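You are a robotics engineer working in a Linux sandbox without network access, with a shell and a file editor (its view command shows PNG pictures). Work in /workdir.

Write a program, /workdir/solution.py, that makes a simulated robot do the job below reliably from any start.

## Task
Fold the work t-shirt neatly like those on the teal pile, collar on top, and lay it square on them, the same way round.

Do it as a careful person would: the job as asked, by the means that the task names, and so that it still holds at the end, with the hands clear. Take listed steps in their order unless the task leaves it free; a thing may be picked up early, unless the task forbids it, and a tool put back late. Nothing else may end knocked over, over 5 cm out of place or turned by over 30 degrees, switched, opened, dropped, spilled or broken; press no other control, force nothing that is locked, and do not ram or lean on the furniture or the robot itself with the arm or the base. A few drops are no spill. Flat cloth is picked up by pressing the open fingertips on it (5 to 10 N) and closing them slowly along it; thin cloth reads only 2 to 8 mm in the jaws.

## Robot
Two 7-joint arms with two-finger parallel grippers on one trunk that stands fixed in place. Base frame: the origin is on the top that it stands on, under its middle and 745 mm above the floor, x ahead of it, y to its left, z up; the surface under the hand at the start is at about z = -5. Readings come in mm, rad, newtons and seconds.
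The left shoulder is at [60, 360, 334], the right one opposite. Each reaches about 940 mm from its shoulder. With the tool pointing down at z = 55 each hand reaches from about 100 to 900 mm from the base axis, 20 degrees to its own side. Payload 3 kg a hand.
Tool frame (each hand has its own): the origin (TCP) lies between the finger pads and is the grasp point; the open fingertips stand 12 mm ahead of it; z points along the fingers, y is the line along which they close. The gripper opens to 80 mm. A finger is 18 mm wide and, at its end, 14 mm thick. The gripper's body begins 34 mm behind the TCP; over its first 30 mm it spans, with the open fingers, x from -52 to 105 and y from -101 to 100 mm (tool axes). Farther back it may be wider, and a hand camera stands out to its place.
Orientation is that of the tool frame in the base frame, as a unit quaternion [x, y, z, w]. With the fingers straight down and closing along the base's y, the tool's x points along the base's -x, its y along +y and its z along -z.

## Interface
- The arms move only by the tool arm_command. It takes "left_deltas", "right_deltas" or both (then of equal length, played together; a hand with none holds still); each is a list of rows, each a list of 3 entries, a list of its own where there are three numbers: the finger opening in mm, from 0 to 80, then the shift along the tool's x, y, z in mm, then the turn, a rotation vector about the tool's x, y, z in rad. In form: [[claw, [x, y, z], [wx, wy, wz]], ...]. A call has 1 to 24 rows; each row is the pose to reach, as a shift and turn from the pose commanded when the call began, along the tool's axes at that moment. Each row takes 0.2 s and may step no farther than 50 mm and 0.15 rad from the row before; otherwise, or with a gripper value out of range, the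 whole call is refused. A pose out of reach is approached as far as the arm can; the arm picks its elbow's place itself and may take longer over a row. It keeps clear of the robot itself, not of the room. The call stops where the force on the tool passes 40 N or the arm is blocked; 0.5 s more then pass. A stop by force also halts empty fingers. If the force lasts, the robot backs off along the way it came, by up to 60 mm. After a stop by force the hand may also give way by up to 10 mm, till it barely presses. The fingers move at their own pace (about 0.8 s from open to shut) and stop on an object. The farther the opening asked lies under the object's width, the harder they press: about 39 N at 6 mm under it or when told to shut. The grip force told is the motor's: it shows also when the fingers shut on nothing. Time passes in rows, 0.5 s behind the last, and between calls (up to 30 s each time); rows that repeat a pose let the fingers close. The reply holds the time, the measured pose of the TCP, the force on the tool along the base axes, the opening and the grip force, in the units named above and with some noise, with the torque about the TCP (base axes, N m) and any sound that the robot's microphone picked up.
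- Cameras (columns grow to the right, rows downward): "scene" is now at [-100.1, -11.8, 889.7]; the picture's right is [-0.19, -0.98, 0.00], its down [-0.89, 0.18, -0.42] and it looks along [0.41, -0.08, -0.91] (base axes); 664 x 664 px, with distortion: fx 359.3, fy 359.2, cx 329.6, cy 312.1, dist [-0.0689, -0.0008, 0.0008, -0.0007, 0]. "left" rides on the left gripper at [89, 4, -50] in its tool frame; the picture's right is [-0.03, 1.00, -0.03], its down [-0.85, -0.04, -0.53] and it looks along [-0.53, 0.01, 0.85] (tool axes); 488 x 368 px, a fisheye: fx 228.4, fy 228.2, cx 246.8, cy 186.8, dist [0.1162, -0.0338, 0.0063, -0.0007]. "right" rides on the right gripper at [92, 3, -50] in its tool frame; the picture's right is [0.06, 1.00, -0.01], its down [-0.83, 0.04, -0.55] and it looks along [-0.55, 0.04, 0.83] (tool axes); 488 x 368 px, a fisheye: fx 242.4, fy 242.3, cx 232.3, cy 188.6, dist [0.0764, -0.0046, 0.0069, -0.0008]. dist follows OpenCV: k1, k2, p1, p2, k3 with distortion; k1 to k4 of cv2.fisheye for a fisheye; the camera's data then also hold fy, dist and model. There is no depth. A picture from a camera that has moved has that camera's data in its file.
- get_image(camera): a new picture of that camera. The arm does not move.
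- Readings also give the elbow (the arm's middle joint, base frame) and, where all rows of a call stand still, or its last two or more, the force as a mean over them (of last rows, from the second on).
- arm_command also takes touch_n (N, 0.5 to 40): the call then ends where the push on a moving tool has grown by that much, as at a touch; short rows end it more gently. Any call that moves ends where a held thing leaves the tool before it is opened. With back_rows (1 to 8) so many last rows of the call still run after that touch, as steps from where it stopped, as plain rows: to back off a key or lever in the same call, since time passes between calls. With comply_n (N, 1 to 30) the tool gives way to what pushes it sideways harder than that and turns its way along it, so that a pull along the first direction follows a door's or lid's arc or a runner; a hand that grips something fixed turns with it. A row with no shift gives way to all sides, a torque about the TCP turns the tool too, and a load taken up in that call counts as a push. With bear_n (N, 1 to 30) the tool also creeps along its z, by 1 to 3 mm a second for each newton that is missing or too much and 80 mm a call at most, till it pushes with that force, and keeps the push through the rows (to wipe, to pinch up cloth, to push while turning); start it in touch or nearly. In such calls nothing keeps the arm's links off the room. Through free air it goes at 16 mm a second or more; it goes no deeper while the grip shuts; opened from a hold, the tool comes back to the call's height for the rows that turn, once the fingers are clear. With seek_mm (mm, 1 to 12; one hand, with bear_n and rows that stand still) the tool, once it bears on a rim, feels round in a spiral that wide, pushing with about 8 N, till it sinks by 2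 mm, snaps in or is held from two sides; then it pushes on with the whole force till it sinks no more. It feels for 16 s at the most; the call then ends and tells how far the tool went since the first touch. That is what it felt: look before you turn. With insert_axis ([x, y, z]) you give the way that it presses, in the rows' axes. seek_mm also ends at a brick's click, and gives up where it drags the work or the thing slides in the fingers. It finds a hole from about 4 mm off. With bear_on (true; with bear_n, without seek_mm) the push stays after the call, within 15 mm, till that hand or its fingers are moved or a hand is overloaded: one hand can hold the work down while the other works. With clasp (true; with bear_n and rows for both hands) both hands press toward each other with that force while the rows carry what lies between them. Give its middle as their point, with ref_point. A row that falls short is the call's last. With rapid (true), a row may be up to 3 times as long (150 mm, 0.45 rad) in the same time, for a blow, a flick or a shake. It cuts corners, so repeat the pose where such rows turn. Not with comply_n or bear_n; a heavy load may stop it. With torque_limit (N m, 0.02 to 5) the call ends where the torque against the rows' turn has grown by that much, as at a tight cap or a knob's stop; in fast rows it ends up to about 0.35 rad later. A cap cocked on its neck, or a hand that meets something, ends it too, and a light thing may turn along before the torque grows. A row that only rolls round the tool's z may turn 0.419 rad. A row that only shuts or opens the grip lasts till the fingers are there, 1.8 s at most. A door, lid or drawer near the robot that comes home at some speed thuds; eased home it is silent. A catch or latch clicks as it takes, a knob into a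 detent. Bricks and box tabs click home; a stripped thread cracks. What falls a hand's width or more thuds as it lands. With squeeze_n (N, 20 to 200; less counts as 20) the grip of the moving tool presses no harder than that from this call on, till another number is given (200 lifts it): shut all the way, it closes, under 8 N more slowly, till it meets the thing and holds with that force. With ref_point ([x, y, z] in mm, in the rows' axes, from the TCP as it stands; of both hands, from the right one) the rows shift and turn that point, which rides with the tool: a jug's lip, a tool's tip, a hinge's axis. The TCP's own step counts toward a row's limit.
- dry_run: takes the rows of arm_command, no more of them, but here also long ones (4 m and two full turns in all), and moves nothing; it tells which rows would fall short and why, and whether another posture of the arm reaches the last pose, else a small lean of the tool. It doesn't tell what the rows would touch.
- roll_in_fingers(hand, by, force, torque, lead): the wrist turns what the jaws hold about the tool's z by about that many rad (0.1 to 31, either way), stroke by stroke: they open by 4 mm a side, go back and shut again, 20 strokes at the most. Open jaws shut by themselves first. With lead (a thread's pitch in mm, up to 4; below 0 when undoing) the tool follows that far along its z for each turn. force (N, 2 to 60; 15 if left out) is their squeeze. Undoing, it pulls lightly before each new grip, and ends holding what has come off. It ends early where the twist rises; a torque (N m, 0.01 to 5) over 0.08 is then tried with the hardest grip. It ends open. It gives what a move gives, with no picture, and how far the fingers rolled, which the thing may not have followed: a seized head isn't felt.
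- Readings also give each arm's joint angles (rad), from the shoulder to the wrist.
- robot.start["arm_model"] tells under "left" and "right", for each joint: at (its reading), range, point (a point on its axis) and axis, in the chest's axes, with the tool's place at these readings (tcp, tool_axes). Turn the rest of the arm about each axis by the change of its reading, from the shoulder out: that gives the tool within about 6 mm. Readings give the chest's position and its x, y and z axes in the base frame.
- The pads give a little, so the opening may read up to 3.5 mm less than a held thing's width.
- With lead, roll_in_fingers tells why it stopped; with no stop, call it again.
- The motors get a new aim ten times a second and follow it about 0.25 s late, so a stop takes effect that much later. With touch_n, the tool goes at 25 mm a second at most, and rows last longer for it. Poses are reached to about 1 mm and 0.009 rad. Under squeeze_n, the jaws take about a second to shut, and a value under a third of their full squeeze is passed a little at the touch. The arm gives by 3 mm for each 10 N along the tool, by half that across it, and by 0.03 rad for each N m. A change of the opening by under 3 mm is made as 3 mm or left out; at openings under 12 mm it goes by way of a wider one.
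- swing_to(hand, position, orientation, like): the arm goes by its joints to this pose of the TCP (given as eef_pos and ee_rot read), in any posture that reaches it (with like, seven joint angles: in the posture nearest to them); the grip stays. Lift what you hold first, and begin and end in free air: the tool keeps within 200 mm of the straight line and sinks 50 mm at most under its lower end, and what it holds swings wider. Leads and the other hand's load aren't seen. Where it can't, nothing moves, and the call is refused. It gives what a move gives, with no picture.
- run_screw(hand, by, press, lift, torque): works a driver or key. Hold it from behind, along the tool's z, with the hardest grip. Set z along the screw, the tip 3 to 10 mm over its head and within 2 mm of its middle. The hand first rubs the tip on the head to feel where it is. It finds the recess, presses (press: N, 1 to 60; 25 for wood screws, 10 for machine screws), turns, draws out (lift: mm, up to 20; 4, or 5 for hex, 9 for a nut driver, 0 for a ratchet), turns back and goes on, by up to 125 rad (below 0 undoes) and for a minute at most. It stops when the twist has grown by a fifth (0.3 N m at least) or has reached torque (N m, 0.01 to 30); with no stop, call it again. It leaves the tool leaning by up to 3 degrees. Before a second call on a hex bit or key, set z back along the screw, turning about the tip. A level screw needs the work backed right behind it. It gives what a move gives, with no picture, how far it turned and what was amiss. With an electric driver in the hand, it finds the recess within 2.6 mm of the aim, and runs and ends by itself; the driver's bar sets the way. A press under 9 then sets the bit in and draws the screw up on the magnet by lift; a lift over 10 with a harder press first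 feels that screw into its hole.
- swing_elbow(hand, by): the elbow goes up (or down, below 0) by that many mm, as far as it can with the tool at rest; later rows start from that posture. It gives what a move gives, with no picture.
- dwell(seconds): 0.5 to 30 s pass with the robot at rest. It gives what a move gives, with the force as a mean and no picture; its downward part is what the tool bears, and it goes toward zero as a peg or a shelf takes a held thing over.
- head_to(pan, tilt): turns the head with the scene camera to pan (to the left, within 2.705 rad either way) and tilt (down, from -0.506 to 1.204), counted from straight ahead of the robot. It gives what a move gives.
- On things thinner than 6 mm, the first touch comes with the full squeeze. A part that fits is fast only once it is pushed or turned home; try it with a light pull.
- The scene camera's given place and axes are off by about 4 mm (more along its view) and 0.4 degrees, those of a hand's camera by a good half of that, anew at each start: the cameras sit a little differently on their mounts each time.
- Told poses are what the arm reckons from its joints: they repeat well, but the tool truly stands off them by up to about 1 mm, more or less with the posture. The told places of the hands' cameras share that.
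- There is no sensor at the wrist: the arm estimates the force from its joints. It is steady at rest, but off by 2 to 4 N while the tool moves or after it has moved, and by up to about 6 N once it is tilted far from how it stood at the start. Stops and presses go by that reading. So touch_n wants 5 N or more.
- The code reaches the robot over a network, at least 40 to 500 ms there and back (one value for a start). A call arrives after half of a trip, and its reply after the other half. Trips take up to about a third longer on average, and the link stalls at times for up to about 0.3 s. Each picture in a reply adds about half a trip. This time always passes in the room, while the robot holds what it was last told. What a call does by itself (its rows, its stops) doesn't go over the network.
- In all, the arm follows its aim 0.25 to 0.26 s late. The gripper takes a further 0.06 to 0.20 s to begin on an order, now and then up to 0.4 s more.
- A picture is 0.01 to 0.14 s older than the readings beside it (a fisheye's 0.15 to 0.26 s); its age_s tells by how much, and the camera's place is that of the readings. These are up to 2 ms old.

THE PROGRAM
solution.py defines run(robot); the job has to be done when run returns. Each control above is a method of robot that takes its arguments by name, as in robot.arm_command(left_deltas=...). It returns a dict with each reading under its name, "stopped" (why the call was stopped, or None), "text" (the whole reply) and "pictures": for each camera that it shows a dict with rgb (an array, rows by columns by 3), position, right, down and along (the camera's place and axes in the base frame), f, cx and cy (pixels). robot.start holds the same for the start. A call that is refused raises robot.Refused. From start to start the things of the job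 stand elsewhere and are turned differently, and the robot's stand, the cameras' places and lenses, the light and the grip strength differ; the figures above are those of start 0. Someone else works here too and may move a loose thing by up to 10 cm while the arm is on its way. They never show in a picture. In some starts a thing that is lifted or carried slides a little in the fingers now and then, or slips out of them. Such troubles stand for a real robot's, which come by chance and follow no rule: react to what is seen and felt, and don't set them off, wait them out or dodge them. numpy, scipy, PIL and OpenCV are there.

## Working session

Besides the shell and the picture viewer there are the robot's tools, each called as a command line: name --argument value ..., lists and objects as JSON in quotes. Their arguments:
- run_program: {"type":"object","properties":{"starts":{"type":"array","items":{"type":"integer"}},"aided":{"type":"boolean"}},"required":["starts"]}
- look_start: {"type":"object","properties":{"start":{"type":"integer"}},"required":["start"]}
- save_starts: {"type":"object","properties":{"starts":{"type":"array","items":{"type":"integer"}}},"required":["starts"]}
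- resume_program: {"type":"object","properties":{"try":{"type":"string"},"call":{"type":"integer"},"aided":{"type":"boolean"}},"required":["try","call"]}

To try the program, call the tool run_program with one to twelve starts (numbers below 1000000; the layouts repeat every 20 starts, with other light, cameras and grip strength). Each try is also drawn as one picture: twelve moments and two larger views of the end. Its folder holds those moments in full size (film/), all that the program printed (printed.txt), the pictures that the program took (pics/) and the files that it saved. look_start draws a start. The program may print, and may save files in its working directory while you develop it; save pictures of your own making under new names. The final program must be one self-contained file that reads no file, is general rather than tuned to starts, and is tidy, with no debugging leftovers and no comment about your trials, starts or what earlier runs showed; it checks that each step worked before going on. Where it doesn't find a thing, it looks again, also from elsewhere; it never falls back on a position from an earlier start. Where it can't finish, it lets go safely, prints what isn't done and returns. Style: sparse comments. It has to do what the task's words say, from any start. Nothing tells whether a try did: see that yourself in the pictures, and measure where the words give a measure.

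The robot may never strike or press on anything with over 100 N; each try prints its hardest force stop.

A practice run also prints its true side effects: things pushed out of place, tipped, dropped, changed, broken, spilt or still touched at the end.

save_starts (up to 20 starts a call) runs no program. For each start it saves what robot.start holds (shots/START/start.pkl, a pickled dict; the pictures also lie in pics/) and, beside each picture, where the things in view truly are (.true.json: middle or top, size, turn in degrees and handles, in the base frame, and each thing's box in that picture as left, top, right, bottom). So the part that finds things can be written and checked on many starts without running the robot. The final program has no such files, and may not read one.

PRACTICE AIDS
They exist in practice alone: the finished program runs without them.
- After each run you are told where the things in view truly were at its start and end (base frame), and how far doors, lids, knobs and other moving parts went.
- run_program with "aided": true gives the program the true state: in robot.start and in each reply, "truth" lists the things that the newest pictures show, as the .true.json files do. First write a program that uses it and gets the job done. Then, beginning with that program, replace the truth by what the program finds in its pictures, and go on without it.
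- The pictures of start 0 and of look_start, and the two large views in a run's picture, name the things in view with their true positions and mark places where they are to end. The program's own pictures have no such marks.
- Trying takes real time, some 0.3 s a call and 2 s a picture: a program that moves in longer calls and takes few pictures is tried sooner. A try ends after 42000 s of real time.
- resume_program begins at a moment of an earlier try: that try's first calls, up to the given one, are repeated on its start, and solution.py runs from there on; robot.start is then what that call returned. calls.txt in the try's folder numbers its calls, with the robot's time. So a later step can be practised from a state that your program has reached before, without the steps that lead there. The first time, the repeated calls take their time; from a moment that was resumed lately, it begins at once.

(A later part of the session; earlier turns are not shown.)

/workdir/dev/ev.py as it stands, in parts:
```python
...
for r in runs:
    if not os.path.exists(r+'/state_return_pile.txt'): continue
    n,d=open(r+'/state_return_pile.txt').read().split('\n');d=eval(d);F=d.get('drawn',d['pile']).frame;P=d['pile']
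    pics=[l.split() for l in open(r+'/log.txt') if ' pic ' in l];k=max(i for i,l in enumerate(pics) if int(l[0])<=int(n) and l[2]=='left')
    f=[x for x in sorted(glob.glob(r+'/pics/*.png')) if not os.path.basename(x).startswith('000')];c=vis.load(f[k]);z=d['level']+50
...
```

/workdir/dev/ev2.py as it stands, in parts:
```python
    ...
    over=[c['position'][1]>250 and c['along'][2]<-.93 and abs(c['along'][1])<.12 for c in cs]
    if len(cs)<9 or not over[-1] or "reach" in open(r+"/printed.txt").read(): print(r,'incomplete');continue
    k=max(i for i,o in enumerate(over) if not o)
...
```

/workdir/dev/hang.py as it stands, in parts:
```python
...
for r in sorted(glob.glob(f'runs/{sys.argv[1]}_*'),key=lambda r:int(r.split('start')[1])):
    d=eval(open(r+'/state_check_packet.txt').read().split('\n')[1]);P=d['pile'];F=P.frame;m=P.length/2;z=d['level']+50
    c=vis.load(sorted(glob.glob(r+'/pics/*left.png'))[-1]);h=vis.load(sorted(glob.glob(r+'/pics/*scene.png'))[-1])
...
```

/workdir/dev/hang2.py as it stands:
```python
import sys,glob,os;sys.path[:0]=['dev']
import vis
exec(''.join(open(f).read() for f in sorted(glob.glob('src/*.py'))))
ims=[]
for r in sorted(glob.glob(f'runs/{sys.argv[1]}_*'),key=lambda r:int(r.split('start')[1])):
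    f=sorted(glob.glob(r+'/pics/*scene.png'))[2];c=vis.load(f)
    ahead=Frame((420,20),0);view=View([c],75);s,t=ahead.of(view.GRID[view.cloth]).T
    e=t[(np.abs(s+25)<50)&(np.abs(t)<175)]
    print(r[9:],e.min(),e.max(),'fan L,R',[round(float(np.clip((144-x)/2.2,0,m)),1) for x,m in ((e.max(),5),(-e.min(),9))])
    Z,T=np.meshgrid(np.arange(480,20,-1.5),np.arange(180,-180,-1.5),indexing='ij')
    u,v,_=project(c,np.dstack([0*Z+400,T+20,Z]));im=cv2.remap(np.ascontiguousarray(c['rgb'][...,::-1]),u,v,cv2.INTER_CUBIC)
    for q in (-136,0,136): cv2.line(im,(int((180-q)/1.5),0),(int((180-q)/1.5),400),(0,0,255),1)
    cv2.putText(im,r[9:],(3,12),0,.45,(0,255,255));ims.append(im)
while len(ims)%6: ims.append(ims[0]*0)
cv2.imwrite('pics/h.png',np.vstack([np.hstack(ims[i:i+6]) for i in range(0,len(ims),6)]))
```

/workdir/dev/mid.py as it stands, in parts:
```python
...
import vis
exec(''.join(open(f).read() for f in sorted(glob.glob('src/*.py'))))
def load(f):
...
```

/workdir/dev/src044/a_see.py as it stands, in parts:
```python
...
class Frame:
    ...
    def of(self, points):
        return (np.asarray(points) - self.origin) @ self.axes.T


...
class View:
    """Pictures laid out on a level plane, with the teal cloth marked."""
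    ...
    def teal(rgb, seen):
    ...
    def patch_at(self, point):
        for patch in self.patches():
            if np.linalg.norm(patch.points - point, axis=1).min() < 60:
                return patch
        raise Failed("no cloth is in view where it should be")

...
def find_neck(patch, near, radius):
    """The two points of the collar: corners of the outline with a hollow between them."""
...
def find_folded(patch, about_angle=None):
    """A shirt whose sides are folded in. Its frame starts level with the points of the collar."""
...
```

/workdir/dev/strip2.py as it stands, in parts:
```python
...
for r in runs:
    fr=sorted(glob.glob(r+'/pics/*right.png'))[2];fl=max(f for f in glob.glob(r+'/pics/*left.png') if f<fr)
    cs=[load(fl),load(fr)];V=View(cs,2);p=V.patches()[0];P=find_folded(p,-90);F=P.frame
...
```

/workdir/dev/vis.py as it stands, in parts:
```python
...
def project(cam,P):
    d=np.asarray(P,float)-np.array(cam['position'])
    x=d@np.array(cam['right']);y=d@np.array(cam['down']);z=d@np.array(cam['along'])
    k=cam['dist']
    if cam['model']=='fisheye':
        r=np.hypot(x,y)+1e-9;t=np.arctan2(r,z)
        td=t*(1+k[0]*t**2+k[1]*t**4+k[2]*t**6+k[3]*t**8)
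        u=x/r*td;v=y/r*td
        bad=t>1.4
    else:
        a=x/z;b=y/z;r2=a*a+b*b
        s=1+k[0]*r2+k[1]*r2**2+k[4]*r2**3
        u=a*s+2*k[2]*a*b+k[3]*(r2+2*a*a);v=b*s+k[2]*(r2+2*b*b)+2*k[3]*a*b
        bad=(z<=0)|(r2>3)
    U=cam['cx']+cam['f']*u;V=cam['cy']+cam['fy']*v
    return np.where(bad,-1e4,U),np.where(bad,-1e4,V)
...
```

run_program --starts '[127,131,52,53,54,55,56,58,119,123,124,128]' --aided true

```text
start 127: the program ran to its end; ended at 158 s after 74 calls; force stops 0; side effects: staff pile was pushed out of place; picture: runs/045_start127/film.png
truly, at the start (base frame, mm): work t-shirt middle [378.0, -65.0, 6.0], its own corners (two of the hem, then the upper outer ends) [[650.0, -241.0, -3.0], [635.0, 221.0, 9.0], [232.0, 238.0, 10.0], [279.0, -430.0, 2.0]], the middle of its top edge [149.0, -107.0, -3.0], 72% lying open; folded work t-shirt middle [419.0, 504.0, 25.0], turned 98.0 degrees; folded work t-shirt middle [414.0, 509.0, 5.0], turned 95.0 degrees
truly, at the end (base frame, mm): work t-shirt middle [454.0, 411.0, 51.0], its own corners (two of the hem, then the upper outer ends) [[332.0, 310.0, 54.0], [327.0, 458.0, 49.0], [401.0, 416.0, 52.0], [358.0, 416.0, 60.0]], the middle of its top edge [270.0, 419.0, 37.0], 29% lying open; folded work t-shirt middle [432.0, 401.0, 25.0], turned 95.0 degrees; folded work t-shirt middle [425.0, 409.0, 5.0], turned 93.0 degrees
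PILE 34.0 346 270 LEAN 0 PINCH 4.1@31 3.9@31 STRIP [(-129, 130), (-129, 134), (-134, 137)] 3 OFF [-5. 95.] FELT 16.6 1.1 0.8 [ 1.  1. -0.] OFF [ 6. -9.] APART 18 PINCH 7.6@29 6.9@21 ROLL [0. 9.] 1 BEYOND 31 EXC check_packet it lies 31 mm off the pile's edges
[(82, 0.29)] END 73 157.0 wall 1490

start 131: the program ran to its end; ended at 174 s after 83 calls; force stops 0; side effects: none; picture: runs/045_start131/film.png
truly, at the start (base frame, mm): work t-shirt middle [353.0, 11.0, 7.0], its own corners (two of the hem, then the upper outer ends) [[615.0, -180.0, -1.0], [625.0, 283.0, 10.0], [223.0, 321.0, 11.0], [235.0, -348.0, 4.0]], the middle of its top edge [122.0, -20.0, -1.0], 72% lying open; folded work t-shirt middle [459.0, 531.0, 26.0], turned 85.0 degrees; folded work t-shirt middle [454.0, 540.0, 6.0], turned 83.0 degrees
truly, at the end (base frame, mm): work t-shirt middle [475.0, 533.0, 51.0], its own corners (two of the hem, then the upper outer ends) [[335.0, 458.0, 49.0], [353.0, 622.0, 39.0], [404.0, 558.0, 41.0], [377.0, 573.0, 52.0]], the middle of its top edge [286.0, 542.0, 38.0], 29% lying open; folded work t-shirt middle [460.0, 530.0, 26.0], turned 86.0 degrees; folded work t-shirt middle [455.0, 537.0, 6.0], turned 83.0 degrees
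PILE 30.0 349 272 LEAN 0 PINCH 3.8@35 4.2@35 STRIP [(-134, 118), (-135, 137), (-135, 139)] -13 OFF [ -5. 100.] FELT 16.2 -0.3 0.0 [ 0.  2. -2.] OFF [ 2. -4.] APART 18 PINCH 6.3@33 6.1@28 ROLL [0. 0.] 1 BEYOND 17 OFF [  -3. -104.] FELT 16.5 0.9 -0.2 [-0. -0. -1.] OFF [-2.  1.] [(84, 0.29)] END 82 173.3 wall 1580

start 52: the program ran to its end; ended at 185 s after 82 calls; force stops 0; side effects: none; picture: runs/045_start52/film.png
truly, at the start (base frame, mm): work t-shirt middle [378.0, 4.0, 1.0], its own corners (two of the hem, then the upper outer ends) [[642.0, -183.0, -7.0], [647.0, 279.0, 4.0], [244.0, 313.0, 5.0], [264.0, -356.0, -2.0]], the middle of its top edge [148.0, -29.0, -7.0], 72% lying open; folded work t-shirt middle [525.0, 533.0, 21.0], turned 79.0 degrees
truly, at the end (base frame, mm): work t-shirt middle [544.0, 537.0, 45.0], its own corners (two of the hem, then the upper outer ends) [[375.0, 485.0, 41.0], [414.0, 629.0, 38.0], [483.0, 549.0, 35.0], [477.0, 592.0, 52.0]], the middle of its top edge [363.0, 563.0, 32.0], 28% lying open; folded work t-shirt middle [525.0, 533.0, 21.0], turned 79.0 degrees; folded work t-shirt middle [522.0, 547.0, 0.0], turned 77.0 degrees
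PILE 26.0 349 271 LEAN 0 PINCH 3.6@38 3.4@38 STRIP [(-130, 120), (-127, 127), (-136, 135)] -7 OFF [ -7. 115.] FELT 15.2 0.1 0.4 [0. 2. 1.] OFF [ 3. -2.] APART 21 PINCH 7.3@31 7.0@32 ROLL [5. 1.] 1 BEYOND 13 OFF [  -4. -117.] FELT 15.8 1.5 0.4 [-2. -2.  0.] OFF [-0.  5.] [(82, 0.28)] END 81 184.0 wall 1619

start 53: the program ran to its end; ended at 180 s after 82 calls; force stops 0; side effects: none; picture: runs/045_start53/film.png
truly, at the start (base frame, mm): work t-shirt middle [354.0, -3.0, 3.0], its own corners (two of the hem, then the upper outer ends) [[642.0, -150.0, -5.0], [580.0, 308.0, 6.0], [176.0, 283.0, 6.0], [293.0, -376.0, 0.0]], the middle of its top edge [130.0, -69.0, -5.0], 72% lying open; folded work t-shirt middle [371.0, 537.0, 22.0], turned 92.0 degrees; folded work t-shirt middle [365.0, 547.0, 2.0], turned 89.0 degrees
truly, at the end (base frame, mm): work t-shirt middle [383.0, 540.0, 45.0], its own corners (two of the hem, then the upper outer ends) [[234.0, 440.0, 44.0], [248.0, 611.0, 34.0], [327.0, 561.0, 45.0], [284.0, 550.0, 44.0]], the middle of its top edge [195.0, 541.0, 34.0], 29% lying open; folded work t-shirt middle [372.0, 531.0, 22.0], turned 92.0 degrees; folded work t-shirt middle [366.0, 541.0, 2.0], turned 90.0 degrees
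PILE 24.0 348 271 LEAN 0 PINCH 3.8@25 4.2@24 STRIP [(-131, 114), (-130, 125), (-143, 139)] -4 OFF [-2. 80.] FELT 16.5 1.8 0.3 [0. 2. 3.] OFF [ 4. -8.] APART 18 PINCH 6.5@30 6.5@33 ROLL [4. 6.] 1 BEYOND 22 OFF [  1. -88.] FELT 16.7 1.1 -0.2 [ 3. -4.  2.] OFF [-5.  1.] [(83, 0.29)] END 81 178.9 wall 1475

start 54: the program ran to its end; ended at 167 s after 82 calls; force stops 0; side effects: none; picture: runs/045_start54/film.png
truly, at the start (base frame, mm): work t-shirt middle [399.0, 30.0, 10.0], its own corners (two of the hem, then the upper outer ends) [[683.0, -124.0, 2.0], [632.0, 335.0, 13.0], [229.0, 320.0, 14.0], [329.0, -342.0, 7.0]], the middle of its top edge [174.0, -31.0, 2.0], 72% lying open
truly, at the end (base frame, mm): work t-shirt middle [379.0, 589.0, 55.0], its own corners (two of the hem, then the upper outer ends) [[276.0, 487.0, 47.0], [248.0, 642.0, 50.0], [321.0, 593.0, 44.0], [293.0, 621.0, 55.0]], the middle of its top edge [192.0, 550.0, 41.0], 29% lying open; folded work t-shirt middle [357.0, 574.0, 29.0], turned 102.0 degrees; folded work t-shirt middle [352.0, 577.0, 9.0], turned 99.0 degrees
PILE 37.0 349 272 LEAN 0 PINCH 3.6@23 4.4@23 STRIP [(-130, 130), (-131, 131), (-133, 131)] 2 OFF [ -3. 160.] FELT 16.8 2.0 0.3 [-2. -2.  2.] OFF [ 5. -6.] APART 18 PINCH 8.2@18 8.4@16 ROLL [3. 4.] 1 BEYOND 19 OFF [   2. -166.] FELT 16.4 2.6 0.6 [ 0. -4.  2.] OFF [4. 4.] [(84, 0.29)] END 81 166.4 wall 1535

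start 55: the program ran to its end; ended at 187 s after 82 calls; force stops 0; side effects: none; picture: runs/045_start55/film.png
truly, at the start (base frame, mm): work t-shirt middle [426.0, 2.0, 4.0], its own corners (two of the hem, then the upper outer ends) [[728.0, -116.0, -4.0], [620.0, 334.0, 7.0], [222.0, 269.0, 8.0], [403.0, -376.0, 1.0]], the middle of its top edge [211.0, -86.0, -4.0], 72% lying open
truly, at the end (base frame, mm): work t-shirt middle [335.0, 536.0, 47.0], its own corners (two of the hem, then the upper outer ends) [[221.0, 441.0, 41.0], [200.0, 586.0, 37.0], [274.0, 543.0, 55.0], [230.0, 530.0, 51.0]], the middle of its top edge [149.0, 504.0, 35.0], 30% lying open; folded work t-shirt middle [324.0, 530.0, 24.0], turned 100.0 degrees; folded work t-shirt middle [317.0, 541.0, 3.0], turned 98.0 degrees
PILE 26.0 352 272 LEAN 0 PINCH 4.2@8 4.2@27 STRIP [(-132, 122), (-132, 130), (-142, 143)] -7 OFF [ 0. 90.] FELT 16.7 3.1 0.4 [1. 2. 0.] OFF [ 5. -5.] APART 18 PINCH 6.7@14 6.5@14 ROLL [0. 1.] 1 BEYOND 17 OFF [  5. -95.] FELT 16.7 2.4 0.5 [ 1. -2.  2.] OFF [ 2. -1.] [(79, 0.3)] END 81 185.9 wall 1552

start 56: the program ran to its end; ended at 171 s after 83 calls; force stops 0; side effects: none; picture: runs/045_start56/film.png
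truly, at the start (base frame, mm): work t-shirt middle [436.0, -51.0, 3.0], its own corners (two of the hem, then the upper outer ends) [[698.0, -242.0, -6.0], [708.0, 220.0, 6.0], [306.0, 259.0, 6.0], [318.0, -411.0, -1.0]], the middle of its top edge [206.0, -82.0, -6.0], 72% lying open; folded work t-shirt middle [399.0, 540.0, 22.0], turned 87.0 degrees; folded work t-shirt middle [394.0, 548.0, 1.0], turned 85.0 degrees
truly, at the end (base frame, mm): work t-shirt middle [426.0, 540.0, 46.0], its own corners (two of the hem, then the upper outer ends) [[283.0, 458.0, 37.0], [296.0, 602.0, 38.0], [367.0, 537.0, 51.0], [350.0, 562.0, 55.0]], the middle of its top edge [242.0, 544.0, 33.0], 29% lying open; folded work t-shirt middle [402.0, 537.0, 22.0], turned 88.0 degrees; folded work t-shirt middle [397.0, 543.0, 1.0], turned 86.0 degrees
PILE 20.0 348 271 LEAN 0 PINCH 3.8@34 3.8@34 STRIP [(-123, 118), (-126, 129), (-140, 131)] -4 OFF [-4. 85.] FELT 16.6 3.5 0.4 [-0.  3.  1.] OFF [ 2. -5.] APART 18 PINCH 7.1@30 6.9@30 ROLL [0. 8.] 1 BEYOND 21 OFF [ -2. -90.] FELT 16.6 1.4 0.4 [ 1. -2. -0.] OFF [8. 0.] [(84, 0.29)] END 82 170.2 wall 1557

start 58: the program ran to its end; ended at 167 s after 75 calls; force stops 0; side effects: staff pile was pushed out of place; picture: runs/045_start58/film.png
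truly, at the start (base frame, mm): work t-shirt middle [379.0, -8.0, 9.0], its own corners (two of the hem, then the upper outer ends) [[671.0, -148.0, 1.0], [596.0, 308.0, 12.0], [194.0, 273.0, 13.0], [328.0, -383.0, 5.0]], the middle of its top edge [157.0, -81.0, 1.0], 72% lying open; folded work t-shirt middle [338.0, 534.0, 28.0], turned 106.0 degrees; folded work t-shirt middle [334.0, 532.0, 8.0], turned 103.0 degrees
truly, at the end (base frame, mm): work t-shirt middle [394.0, 410.0, 52.0], its own corners (two of the hem, then the upper outer ends) [[284.0, 261.0, 46.0], [229.0, 441.0, 47.0], [305.0, 411.0, 48.0], [329.0, 378.0, 53.0]], the middle of its top edge [223.0, 350.0, 40.0], 29% lying open; folded work t-shirt middle [379.0, 403.0, 28.0], turned 108.0 degrees; folded work t-shirt middle [375.0, 403.0, 8.0], turned 106.0 degrees
PILE 32.0 346 270 LEAN 0 PINCH 3.9@31 4.3@32 STRIP [(-130, 120), (-129, 134), (-134, 138)] -4 OFF [  0. 130.] FELT 16.5 2.4 0.0 [1. 2. 0.] OFF [ 4. -7.] APART 18 PINCH 6.2@26 8.2@22 ROLL [2. 0.] 1 BEYOND 30 EXC check_packet it lies 30 mm off the pile's edges
[(86, 0.29)] END 74 165.3 wall 1503

start 119: the program ran to its end; ended at 166 s after 83 calls; force stops 0; side effects: none; picture: runs/045_start119/film.png
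truly, at the start (base frame, mm): work t-shirt middle [419.0, 41.0, 3.0], its own corners (two of the hem, then the upper outer ends) [[712.0, -97.0, -5.0], [635.0, 359.0, 6.0], [233.0, 321.0, 7.0], [370.0, -334.0, 0.0]], the middle of its top edge [198.0, -33.0, -5.0], 72% lying open; folded work t-shirt middle [407.0, 602.0, 23.0], turned 103.0 degrees; folded work t-shirt middle [402.0, 602.0, 2.0], turned 101.0 degrees
truly, at the end (base frame, mm): work t-shirt middle [432.0, 608.0, 47.0], its own corners (two of the hem, then the upper outer ends) [[322.0, 513.0, 38.0], [303.0, 632.0, 38.0], [357.0, 596.0, 40.0], [334.0, 601.0, 50.0]], the middle of its top edge [249.0, 564.0, 34.0], 28% lying open; folded work t-shirt middle [412.0, 598.0, 23.0], turned 104.0 degrees; folded work t-shirt middle [408.0, 597.0, 2.0], turned 101.0 degrees
PILE 26.0 351 273 LEAN 0 PINCH 4.1@32 3.7@32 STRIP [(-135, 117), (-132, 130), (-128, 119)] -11 OFF [-20. 199.] FELT 17.0 -1.7 -0.2 [-3. -0. -1.] OFF [ 1. -7.] APART 18 PINCH 8.8@22 7.6@20 ROLL [3. 0.] 1 BEYOND 15 OFF [ -20. -206.] FELT 17.0 1.6 -1.3 [-2. -1.  1.] OFF [ 6. -2.] [(83, 0.28)] END 82 165.2 wall 1553

start 123: the program ran to its end; ended at 171 s after 83 calls; force stops 0; side effects: none; picture: runs/045_start123/film.png
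truly, at the start (base frame, mm): work t-shirt middle [409.0, -31.0, 4.0], its own corners (two of the hem, then the upper outer ends) [[659.0, -236.0, -4.0], [696.0, 225.0, 7.0], [297.0, 287.0, 8.0], [270.0, -382.0, 1.0]], the middle of its top edge [177.0, -48.0, -4.0], 72% lying open; folded work t-shirt middle [537.0, 483.0, 24.0], turned 85.0 degrees; folded work t-shirt middle [532.0, 491.0, 3.0], turned 83.0 degrees
truly, at the end (base frame, mm): work t-shirt middle [554.0, 484.0, 52.0], its own corners (two of the hem, then the upper outer ends) [[422.0, 410.0, 40.0], [454.0, 547.0, 45.0], [498.0, 510.0, 49.0], [463.0, 522.0, 61.0]], the middle of its top edge [366.0, 506.0, 35.0], 28% lying open; folded work t-shirt middle [538.0, 478.0, 24.0], turned 86.0 degrees; folded work t-shirt middle [533.0, 485.0, 3.0], turned 84.0 degrees
PILE 28.0 347 270 LEAN 0 PINCH 3.7@29 4.1@28 STRIP [(-133, 122), (-134, 132), (-132, 143)] -5 OFF [ -6. 105.] FELT 16.9 2.7 0.4 [0. 4. 1.] OFF [ 3. -8.] APART 23 PINCH 7.7@26 6.0@28 ROLL [0. 1.] 1 BEYOND 18 OFF [  -3. -113.] FELT 16.7 1.7 -0.2 [-1. -0.  0.] OFF [-3. -0.] [(87, 0.28)] END 82 170.4 wall 1581

start 124: the program ran to its end; ended at 167 s after 83 calls; force stops 0; side effects: none; picture: runs/045_start124/film.png
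truly, at the start (base frame, mm): work t-shirt middle [389.0, -60.0, 1.0], its own corners (two of the hem, then the upper outer ends) [[634.0, -272.0, -8.0], [683.0, 188.0, 4.0], [286.0, 260.0, 4.0], [241.0, -408.0, -2.0]], the middle of its top edge [156.0, -71.0, -8.0], 72% lying open; folded work t-shirt middle [459.0, 510.0, 20.0], turned 86.0 degrees
truly, at the end (base frame, mm): work t-shirt middle [480.0, 501.0, 44.0], its own corners (two of the hem, then the upper outer ends) [[362.0, 465.0, 37.0], [356.0, 562.0, 31.0], [403.0, 526.0, 36.0], [377.0, 488.0, 55.0]], the middle of its top edge [298.0, 504.0, 32.0], 28% lying open; folded work t-shirt middle [459.0, 503.0, 20.0], turned 87.0 degrees; folded work t-shirt middle [454.0, 505.0, 0.0], turned 85.0 degrees
PILE 25.0 349 272 LEAN 0 PINCH 4.2@24 3.9@24 STRIP [(-124, 121), (-125, 129), (-127, 127)] -2 OFF [-3. 80.] FELT 16.9 1.5 0.3 [0. 1. 1.] OFF [ 3. -9.] APART 20 PINCH 8.4@18 9.3@24 ROLL [5. 4.] 1 BEYOND 15 OFF [ -1. -89.] FELT 16.4 1.6 -0.7 [ 0. -3.  0.] OFF [ 4. -7.] [(86, 0.28)] END 82 166.8 wall 1486

start 128: the program ran to its end; ended at 173 s after 82 calls; force stops 0; side effects: none; picture: runs/045_start128/film.png
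truly, at the start (base frame, mm): work t-shirt middle [375.0, -32.0, 2.0], its own corners (two of the hem, then the upper outer ends) [[650.0, -204.0, -6.0], [628.0, 258.0, 5.0], [224.0, 269.0, 6.0], [282.0, -398.0, -1.0]], the middle of its top edge [147.0, -78.0, -6.0], 72% lying open; folded work t-shirt middle [552.0, 496.0, 21.0], turned 85.0 degrees; folded work t-shirt middle [546.0, 503.0, 1.0], turned 82.0 degrees
truly, at the end (base frame, mm): work t-shirt middle [571.0, 487.0, 47.0], its own corners (two of the hem, then the upper outer ends) [[430.0, 387.0, 40.0], [451.0, 594.0, 38.0], [502.0, 539.0, 39.0], [492.0, 529.0, 55.0]], the middle of its top edge [381.0, 488.0, 33.0], 30% lying open; folded work t-shirt middle [552.0, 490.0, 21.0], turned 86.0 degrees; folded work t-shirt middle [548.0, 496.0, 1.0], turned 83.0 degrees
PILE 27.0 347 270 LEAN 0 PINCH 3.6@31 4.0@36 STRIP [(-132, 125), (-134, 142), (-144, 139)] -6 OFF [ -8. 125.] FELT 16.3 2.0 -0.4 [ 1.  1. -0.] OFF [ 3. -9.] APART 25 PINCH 6.0@28 7.2@30 ROLL [0. 0.] 1 BEYOND 29 OFF [  -6. -134.] FELT 16.3 0.1 -0.7 [-0. -1.  1.] OFF [ 1. -8.] [(83, 0.3)] END 81 172.3 wall 1595
```

```bash
cd /workdir && python - <<'E'
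p='dev/ev.py';s=open(p).read()
s=s.replace("state_return_pile","state_check_packet").replace("k=max(i for i,l in enumerate(pics) if int(l[0])<=int(n) and l[2]=='left')","k=min(i for i,l in enumerate(pics) if int(l[0])>int(n) and l[2]=='left')")
open(p,'w').write(s)
E
python dev/ev.py 6 045; python dev/strip2.py 045 >/dev/null; cp pics/h.png pics/h1.png; python dev/hang2.py 045 | tr '\n' ';'
```

```text
045_start52 tips [[-13, -81], [-11, 69]] end [358, 359, 356] sides [(-139, 142), (-133, 140), (-129, 140)]
045_start53 tips [[-20, -65], [-14, 87]] end [344, 352, 354] sides [(-145, 137), (-134, 145), (-127, 141)]
045_start54 tips [[-11, -72], [-14, 80]] end [362, 367, 369] sides [(-144, 145), (-139, 148), (-132, 144)]
045_start55 tips [[-17, -75], [-15, 71]] end [361, 362, 357] sides [(-152, 141), (-139, 139), (-128, 139)]
045_start56 tips [[-4, -73], [-6, 71]] end [363, 361, 361] sides [(-134, 137), (-135, 136), (-126, 129)]
045_start58 tips [[-4, -79], [-6, 66]] end [359, 357, 357] sides [(-163, 138), (-152, 142), (-134, 140)]
045_start119 tips [[-13, -73], [-15, 77]] end [360, 365, 366] sides [(-143, 139), (-135, 136), (-132, 131)]
045_start123 tips [[-18, -65], [-14, 85]] end [352, 355, 353] sides [(-143, 142), (-136, 143), (-135, 139)]
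045_start124 tips [[-6, -82], [-11, 64]] end [364, 362, 360] sides [(-142, 137), (-133, 132), (-129, 130)]
045_start127 tips [[-12, -44], [-3, 105]] end [359, 362, 362] sides [(-135, 164), (-143, 154), (-137, 139)]
045_start128 tips [[-9, -95], [-18, 53]] end [361, 361, 357] sides [(-164, 136), (-150, 138), (-145, 138)]
045_start131 tips [[-16, -77], [-15, 69]] end [358, 360, 360] sides [(-152, 140), (-138, 140), (-127, 139)]
start52 -142.0 130.0 fan L,R [5.0, 0.9];start53 -130.0 134.0 fan L,R [4.5, 6.4];start54 -136.0 138.0 fan L,R [2.7, 3.6];start55 -142.0 150.0 fan L,R [0.0, 0.9];start56 -126.0 144.0 fan L,R [0.0, 8.2];start58 -154.0 136.0 fan L,R [3.6, 0.0];start119 -146.0 138.0 fan L,R [2.7, 0.0];start123 -142.0 146.0 fan L,R [0.0, 0.9];start124 -136.0 126.0 fan L,R [5.0, 3.6];start127 -124.0 174.0 fan L,R [0.0, 9.0];start128 -150.0 144.0 fan L,R [0.0, 0.0];start131 -144.0 146.0 fan L,R [0.0, 0.0];
```

View /workdir/pics/t.png

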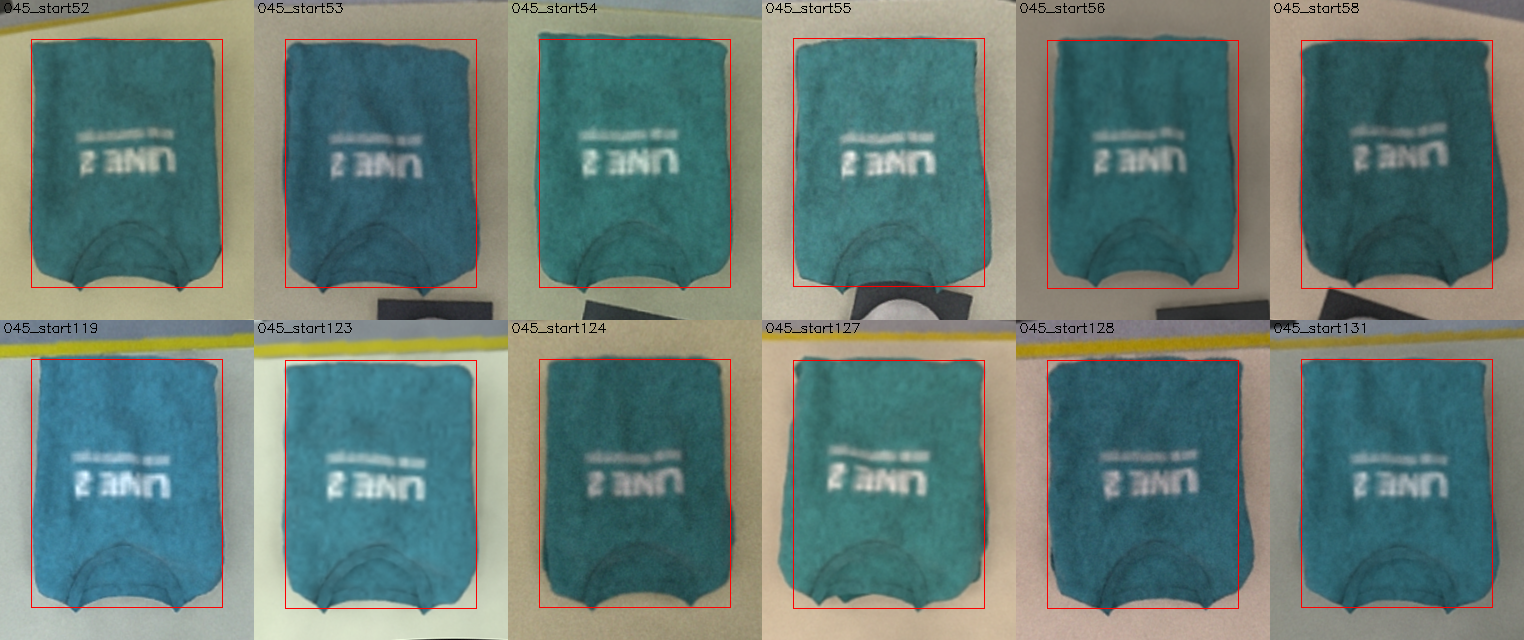

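View /workdir/pics/h.png

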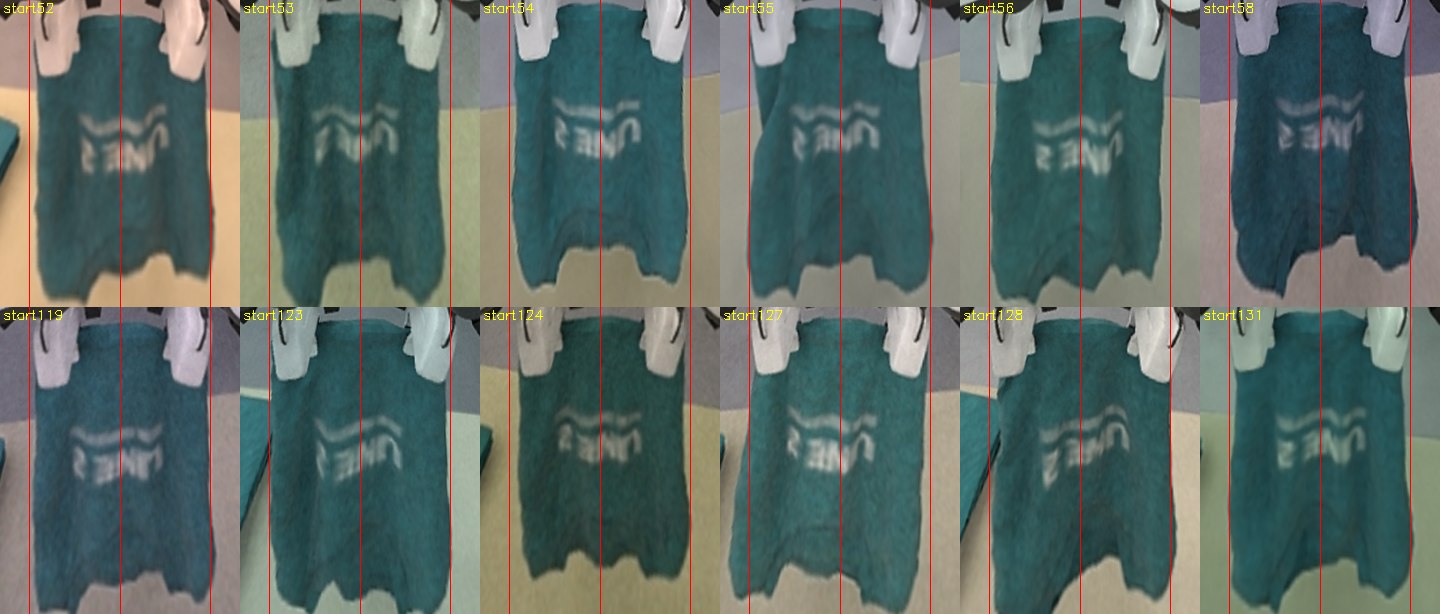

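View /workdir/pics/h1.png

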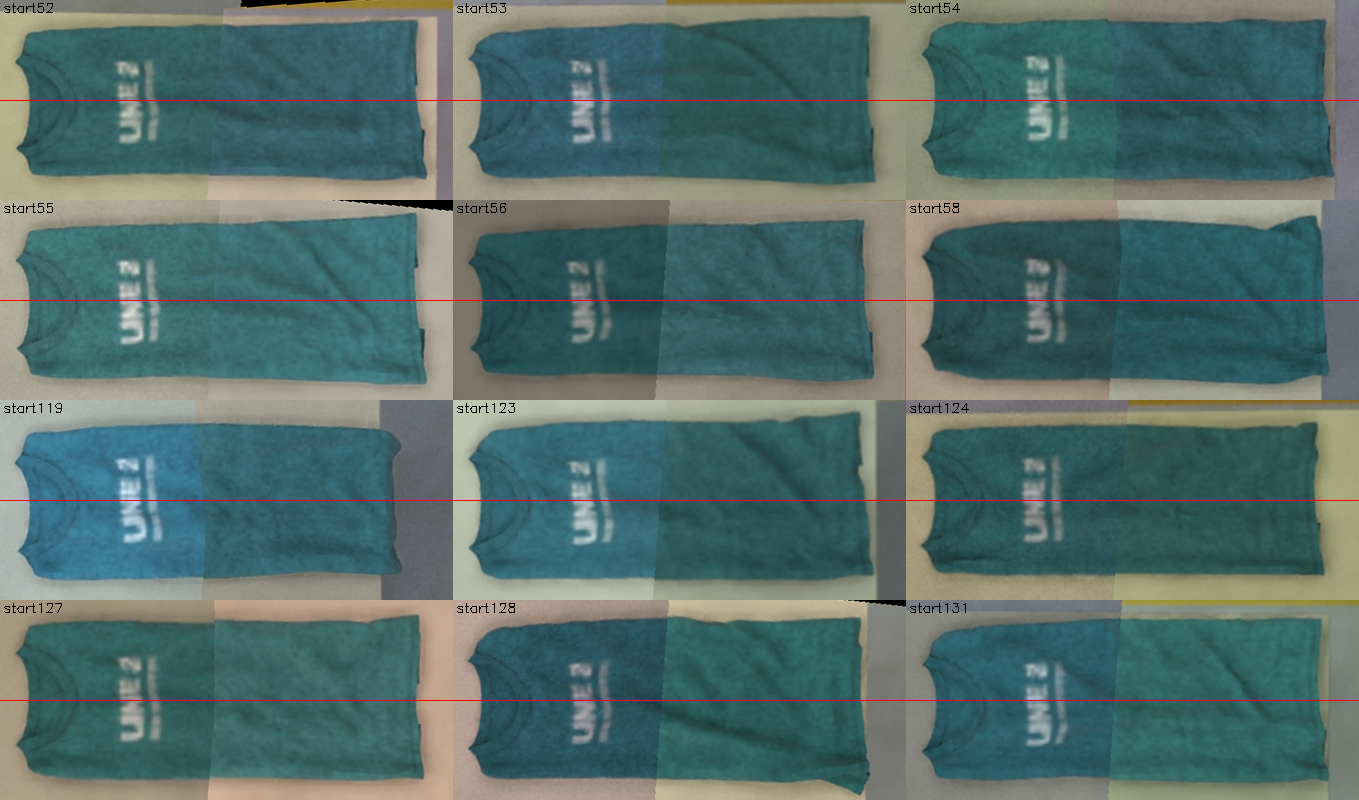

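```bash
cd /workdir && cat > dev/reg.py <<'E'
import sys,glob,os,pickle;sys.path[:0]=['dev']
import vis
exec(''.join(open(f).read() for f in sorted(glob.glob('src/*.py'))))
def load(f):
    c=vis.load(f);a,d=(np.array(c[k]) for k in ('along','down'));x=-.54*a-.84*d;z=.84*a-.54*d;c['tool']=Rotation.from_matrix(np.c_[x,np.cross(z,x),z]);return c
D=pickle.load(open('dev/reg.pkl','rb')) if os.path.exists('dev/reg.pkl') else {}
for a in sys.argv[1:]:
  for r in sorted(glob.glob(f'runs/{a}_*')):
    if 'reach' in open(r+'/printed.txt').read(): continue
    fs=sorted(glob.glob(r+'/pics/*left.png'))[1:];cs=[load(f) for f in fs]
    over=[c['position'][1]>250 and c['along'][2]<-.93 and abs(c['along'][1])<.12 for c in cs]
    hs=sorted(glob.glob(r+'/pics/*scene.png'))[2:]
    b=max(i for i,o in enumerate(over) if o and fs[i]<hs[0]);e=min(i for i,o in enumerate(over) if o and fs[i]>hs[0])
    at=lambda c:np.array(c['position'][:2])+[50,0]
    level=cs[b]['position'][2]-cs[1]['position'][2]-5
    P=find_folded(View([cs[b]],level+34).patch_at(at(cs[b])),0);F=P.frame
    p=View([cs[e]],level+52).patch_at(P.middle);s,t=F.of(p.outline).T;nk=F.of(find_neck(p,F.origin,130))
    sd=lambda q:(t[abs(s-q)<8].min(),t[abs(s-q)<8].max())
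    D[r[5:]]=dict(level=level,neck=nk[:,1].mean(),tips=nk[:,0],sh=sd(60),far=sd(310),end=[s[abs(t-q)<8].max() for q in (-100,0,100)],hang=hs)
pickle.dump(D,open('dev/reg.pkl','wb'))
E
python dev/reg.py 043 044 045; cat > dev/reg2.py <<'E'
import sys,glob,os,pickle,itertools;sys.path[:0]=['dev']
import vis
exec(''.join(open(f).read() for f in sorted(glob.glob('src/*.py'))))
D=pickle.load(open('dev/reg.pkl','rb'));X=[];Y=[]
for k,d in D.items():
    c=vis.load(d['hang'][0]);Z,T=np.meshgrid(np.arange(0,520,2.),np.arange(200,-200,-2.),indexing='ij')
    u,v,ok=project(c,np.dstack([0*Z+400,T+20,d['level']+430-Z]));rgb=cv2.remap(np.float32(c['rgb']),u,v,cv2.INTER_LINEAR)
    m0=ndimage.binary_opening(View.teal(rgb,ok));m=ndimage.binary_fill_holes(m0);l,_=ndimage.label(m);m=l==l[60,100]
    def band(a,b): q=T[m&(Z>a)&(Z<b)];return (q.max()+q.min())/2,np.ptp(q)
    up=band(70,110);mid=band(180,220);lo=band(270,380)
    depth=(m*Z).max(0);t=T[0]-lo[0]
    tw=depth[(t>20)&(t<115)].mean()-depth[(t<-20)&(t>-115)].mean()
    w=np.clip(min(depth[t>0].max(),depth[t<0].max())-depth,0,30)*(abs(t)<95);notch=(w*t).sum()/w.sum()
    lg=m&~m0&(Z>60)&(Z<280);lc=(T[lg].max()+T[lg].min())/2
    X.append([up[0],mid[0]-up[0],lo[0]-up[0],lo[1],tw,notch,lc-up[0]]);Y.append([d['neck'],np.mean(d['sh']),np.ptp(d['sh']),np.mean(d['far']),d['end'][2]-d['end'][0]])
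    print(k,np.round(X[-1]).astype(int),np.round(Y[-1]).astype(int))
X,Y=np.array(X),np.array(Y);names='up mid lo wid tw notch logo'.split();print(X.mean(0).round(1),Y.mean(0).round(1),Y.std(0).round(1))
for nm,y in (('neck',Y[:,0]),('sh',Y[:,1]),('both',Y[:,:2].mean(1))):
    res=[]
    for n in (1,2,3):
        for c in itertools.combinations(range(7),n):
            A=np.c_[X[:,c],np.ones(len(X))];w=np.linalg.lstsq(A,y,rcond=None)[0];h=np.diag(A@np.linalg.pinv(A));e=(y-A@w)/(1-h)
            res.append((n,round(e.std(),1),round(abs(e).max()),[names[i] for i in c],w.round(2).tolist()))
    print(nm,y.std().round(1))
    for n in (1,2,3):
        for x in sorted(r for r in res if r[0]==n)[:2]: print('  ',*x)
E
python dev/reg2.py
```

```text
043_start120 [  2   5   3 254   9  -4   5] [  0  -2 286   4   9]
043_start121 [  8   3   0 268  34 -15   0] [ 18  10 291   0   7]
043_start122 [  2   2   1 254 -18  15   7] [ 25  13 294   8  14]
043_start123 [ 32  -5  -9 354  35 -41 -39] [-33 -12 294   1 -10]
043_start125 [ 38   2   1 322  -4 -14 -40] [-10  -7 283   2   4]
043_start126 [ -6  -2  -7 258  37 -17   0] [ -1  -6 282  -2  -1]
043_start127 [  4   4   0 260  30 -21   1] [  4  -1 279  -2   5]
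043_start128 [ 36   0   0 328  30 -48 -41] [-13 -11 293  -5   2]
043_start129 [  1   1  -3 256  21 -12  -1] [  3  -4 286   1   1]
043_start130 [ -5   1  -2 270  44 -25  -3] [ -1   0 298   0   3]
043_start131 [  5   5   3 248  27 -16   0] [ -3   0 272   1   6]
044_start117 [  5   4   5 268   9  -8   3] [-10  -3 300  -2  -7]
044_start120 [  4   6   6 284   9  -7   2] [ 10   8 306   7   5]
044_start121 [  4   1   0 284  22 -10  -3] [ -5  -4 303   2   7]
044_start122 [  1  -1  -4 242  22 -11   0] [  8   5 283   6   7]
044_start123 [ 35  -3  -7 344  34 -41 -38] [ -6  -5 290   5   8]
044_start124 [ -1  -2  -5 248  -4  11   6] [  1  -5 287  -1  -1]
044_start125 [ 38  -1   0 324 -13 -11 -39] [ 13   8 284   5   3]
044_start126 [ -4  -4 -11 270  -9  10   2] [  1  -7 299   2  -1]
044_start128 [ 34   1   1 330  -3 -14 -38] [  4  -3 291  -1   4]
044_start129 [  2  -1  -3 274   0   0  -4] [  1   1 298   7   5]
044_start130 [ -3   1  -3 280  25 -18  -6] [ -5   0 298   3  -3]
044_start79 [ -4   0   5 290  38 -27   4] [  4   0 297   4   2]
045_start119 [  0  -1  -6 264  21 -12   5] [  2  -2 281  -1   4]
045_start123 [ 37  -1  -4 334 -31  -7 -34] [ 10   0 285   2   1]
045_start124 [ -2  -1  -6 244  -8  11   4] [ -9  -2 278   0  -4]
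045_start127 [  4  12  20 284 -27  14  10] [ 31  14 298   1   4]
045_start128 [ 33  -1  -3 340  51 -51 -41] [-21 -14 300  -3  -4]
045_start131 [  1   2  -2 270  26 -15  -1] [ -4  -7 289   6   1]
045_start52 [ -2  -2  -5 250  43 -38  -3] [ -6   1 282   5  -2]
045_start53 [  5   0  -5 248   9  -8   1] [  9  -5 282   8   9]
045_start54 [  3  -1  -3 256   4  -5   1] [  2   0 289   6  11]
045_start55 [  3  -1  -2 274   8  -5   4] [ -1  -5 292   6  -3]
045_start56 [  1   6   6 250  27 -35   2] [ -2   2 270   2  -1]
045_start58 [ -1  -2  -7 272  34 -14   1] [ -7 -13 300   3  -3]
[  8.9   0.8  -1.3 279.9  15.2 -13.9  -7.8] [  0.3  -1.6 289.8   2.3   2.4] [11.6  6.6  8.6  3.4  5.1]
neck 11.6
   1 10.0 25 ['notch'] [0.42, 6.2]
   1 10.6 29 ['tw'] [-0.3, 4.79]
   2 8.9 20 ['lo', 'notch'] [0.81, 0.38, 6.66]
   2 9.1 20 ['mid', 'notch'] [1.29, 0.37, 4.4]
   3 9.1 20 ['mid', 'lo', 'notch'] [0.18, 0.72, 0.38, 6.37]
   3 9.1 21 ['lo', 'tw', 'logo'] [0.62, -0.25, 0.23, 6.69]
sh 6.6
   1 5.6 14 ['lo'] [0.67, -0.73]
   1 5.8 14 ['mid'] [1.09, -2.45]
   2 5.2 11 ['lo', 'notch'] [0.6, 0.15, 1.27]
   2 5.4 12 ['mid', 'notch'] [0.94, 0.14, -0.38]
   3 5.2 12 ['lo', 'wid', 'tw'] [0.57, -0.06, -0.1, 17.2]
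   3 5.3 11 ['lo', 'wid', 'notch'] [0.61, -0.03, 0.12, 9.15]
both 8.7
   1 7.7 16 ['notch'] [0.3, 3.56]
   1 7.9 19 ['lo'] [0.83, 0.43]
   2 6.5 14 ['lo', 'notch'] [0.71, 0.26, 3.97]
   2 6.8 13 ['mid', 'notch'] [1.11, 0.25, 2.01]
   3 6.7 14 ['lo', 'wid', 'notch'] [0.72, -0.03, 0.24, 12.08]
   3 6.7 15 ['mid', 'lo', 'notch'] [0.1, 0.65, 0.26, 3.79]
```

```bash
cd /workdir && python - <<'E'
p='dev/reg2.py';s=open(p).read()
s=s.replace("    up=band(70,110);mid=band(180,220);lo=band(270,380)\n","""    up=band(70,110);lo=band(335,420)
    if up[1]>300: up=(up[0]-up[1]/2+130,0);m&=(Z>335)|(T<130)
    else: W.append(up[1])
    mid=(lo[0]+up[0],0)
""").replace("X=[];Y=[]","X=[];Y=[];W=[]").replace("names='up mid","print(np.mean(W),np.std(W));names='up loabs")
open(p,'w').write(s)
E
python dev/reg2.py
```

```text
043_start120 [  2   7   5 246  11  -6   5] [  0  -2 286   4   9]
043_start121 [  8  12   4 256  39 -18   0] [ 18  10 291   0   7]
043_start122 [  2   1  -1 242 -21  16   7] [ 25  13 294   8  14]
043_start123 [ -6 -17 -11 270  38 -19  -1] [-33 -12 294   1 -10]
043_start125 [  6  42  36 316 -73 -13  -8] [-10  -7 283   2   4]
043_start126 [ -6 -16 -10 248  35 -15   0] [ -1  -6 282  -2  -1]
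043_start127 [  4   6   2 248  31 -23   1] [  4  -1 279  -2   5]
043_start128 [  2   9   7 250  51 -32  -7] [-13 -11 293  -5   2]
043_start129 [  1   5   4 226  22 -19  -1] [  3  -4 286   1   1]
043_start130 [ -5  -8  -3 260  43 -25  -3] [ -1   0 298   0   3]
043_start131 [  5  10   5 236  28 -18   0] [ -3   0 272   1   6]
044_start117 [  5   9   4 250   8  -7   3] [-10  -3 300  -2  -7]
044_start120 [  4   9   5 278   8  -6   2] [ 10   8 306   7   5]
044_start121 [  4   4   0 276  22 -10  -3] [ -5  -4 303   2   7]
044_start122 [  1   0  -1 224  23 -13   0] [  8   5 283   6   7]
044_start123 [  0   0   0 272  30 -16  -3] [ -6  -5 290   5   8]
044_start124 [ -1  -1   0 210  -2   6   6] [  1  -5 287  -1  -1]
044_start125 [  6  40  34 320 -56 -11  -7] [ 13   8 284   5   3]
044_start126 [ -4 -18 -14 264 -10  12   2] [  1  -7 299   2  -1]
044_start128 [ -2   2   4 256  -6   3  -2] [  4  -3 291  -1   4]
044_start129 [  2   4   2 256   5  -4  -4] [  1   1 298   7   5]
044_start130 [ -3  -3   0 266  27 -20  -6] [ -5   0 298   3  -3]
044_start79 [ -4   2   6 288  39 -28   4] [  4   0 297   4   2]
045_start119 [  0  -5  -5 262  21 -13   5] [  2  -2 281  -1   4]
045_start123 [  4  -3  -7 254 -11   9  -1] [ 10   0 285   2   1]
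045_start124 [ -2  -6  -4 216  -8   9   4] [ -9  -2 278   0  -4]
045_start127 [  4  25  21 278 -25  13  10] [ 31  14 298   1   4]
045_start128 [ -4  32  36 332   6 -52  -4] [-21 -14 300  -3  -4]
045_start131 [  1   0  -1 264  27 -16  -1] [ -4  -7 289   6   1]
045_start52 [ -2  -5  -3 246  44 -39  -3] [ -6   1 282   5  -2]
045_start53 [  5  -3  -8 238   6  -5   1] [  9  -5 282   8   9]
045_start54 [  3   1  -2 238   5  -5   1] [  2   0 289   6  11]
045_start55 [  3   3   0 266  10  -6   4] [ -1  -5 292   6  -3]
045_start56 [  1  11  10 242  27 -36   2] [ -2   2 270   2  -1]
045_start58 [ -1  -3  -2 250  38 -19   1] [ -7 -13 300   3  -3]
250.88888888888889 7.931808132255443
[ 9.000e-01  4.200e+00  3.200e+00  2.584e+02  1.230e+01 -1.220e+01
  1.000e-01] [  0.3  -1.6 289.8   2.3   2.4] [11.6  6.6  8.6  3.4  5.1]
neck 11.6
   1 10.6 32 ['notch'] [0.39, 5.04]
   1 11.1 27 ['up'] [1.47, -1.09]
   2 10.1 26 ['up', 'logo'] [1.45, 1.24, -1.22]
   2 10.2 27 ['up', 'notch'] [1.16, 0.33, 3.18]
   3 9.9 26 ['up', 'notch', 'logo'] [1.26, 0.21, 0.87, 1.51]
   3 10.3 26 ['loabs', 'tw', 'notch'] [0.63, 0.28, 0.77, 3.57]
sh 6.6
   1 6.3 14 ['up'] [0.79, -2.35]
   1 6.6 13 ['notch'] [0.16, 0.28]
   2 6.1 12 ['up', 'logo'] [0.78, 0.53, -2.41]
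   2 6.3 12 ['up', 'notch'] [0.67, 0.12, -0.8]
   3 6.2 11 ['up', 'notch', 'logo'] [0.72, 0.06, 0.42, -1.62]
   3 6.4 12 ['up', 'wid', 'logo'] [0.78, 0.01, 0.57, -5.84]
both 8.7
   1 8.2 20 ['up'] [1.13, -1.72]
   1 8.2 21 ['notch'] [0.27, 2.66]
   2 7.7 15 ['up', 'logo'] [1.12, 0.89, -1.81]
   2 7.8 17 ['up', 'notch'] [0.91, 0.22, 1.19]
   3 7.6 16 ['up', 'notch', 'logo'] [0.99, 0.13, 0.64, -0.05]
   3 8.0 16 ['loabs', 'tw', 'notch'] [0.5, 0.22, 0.57, 1.51]
```

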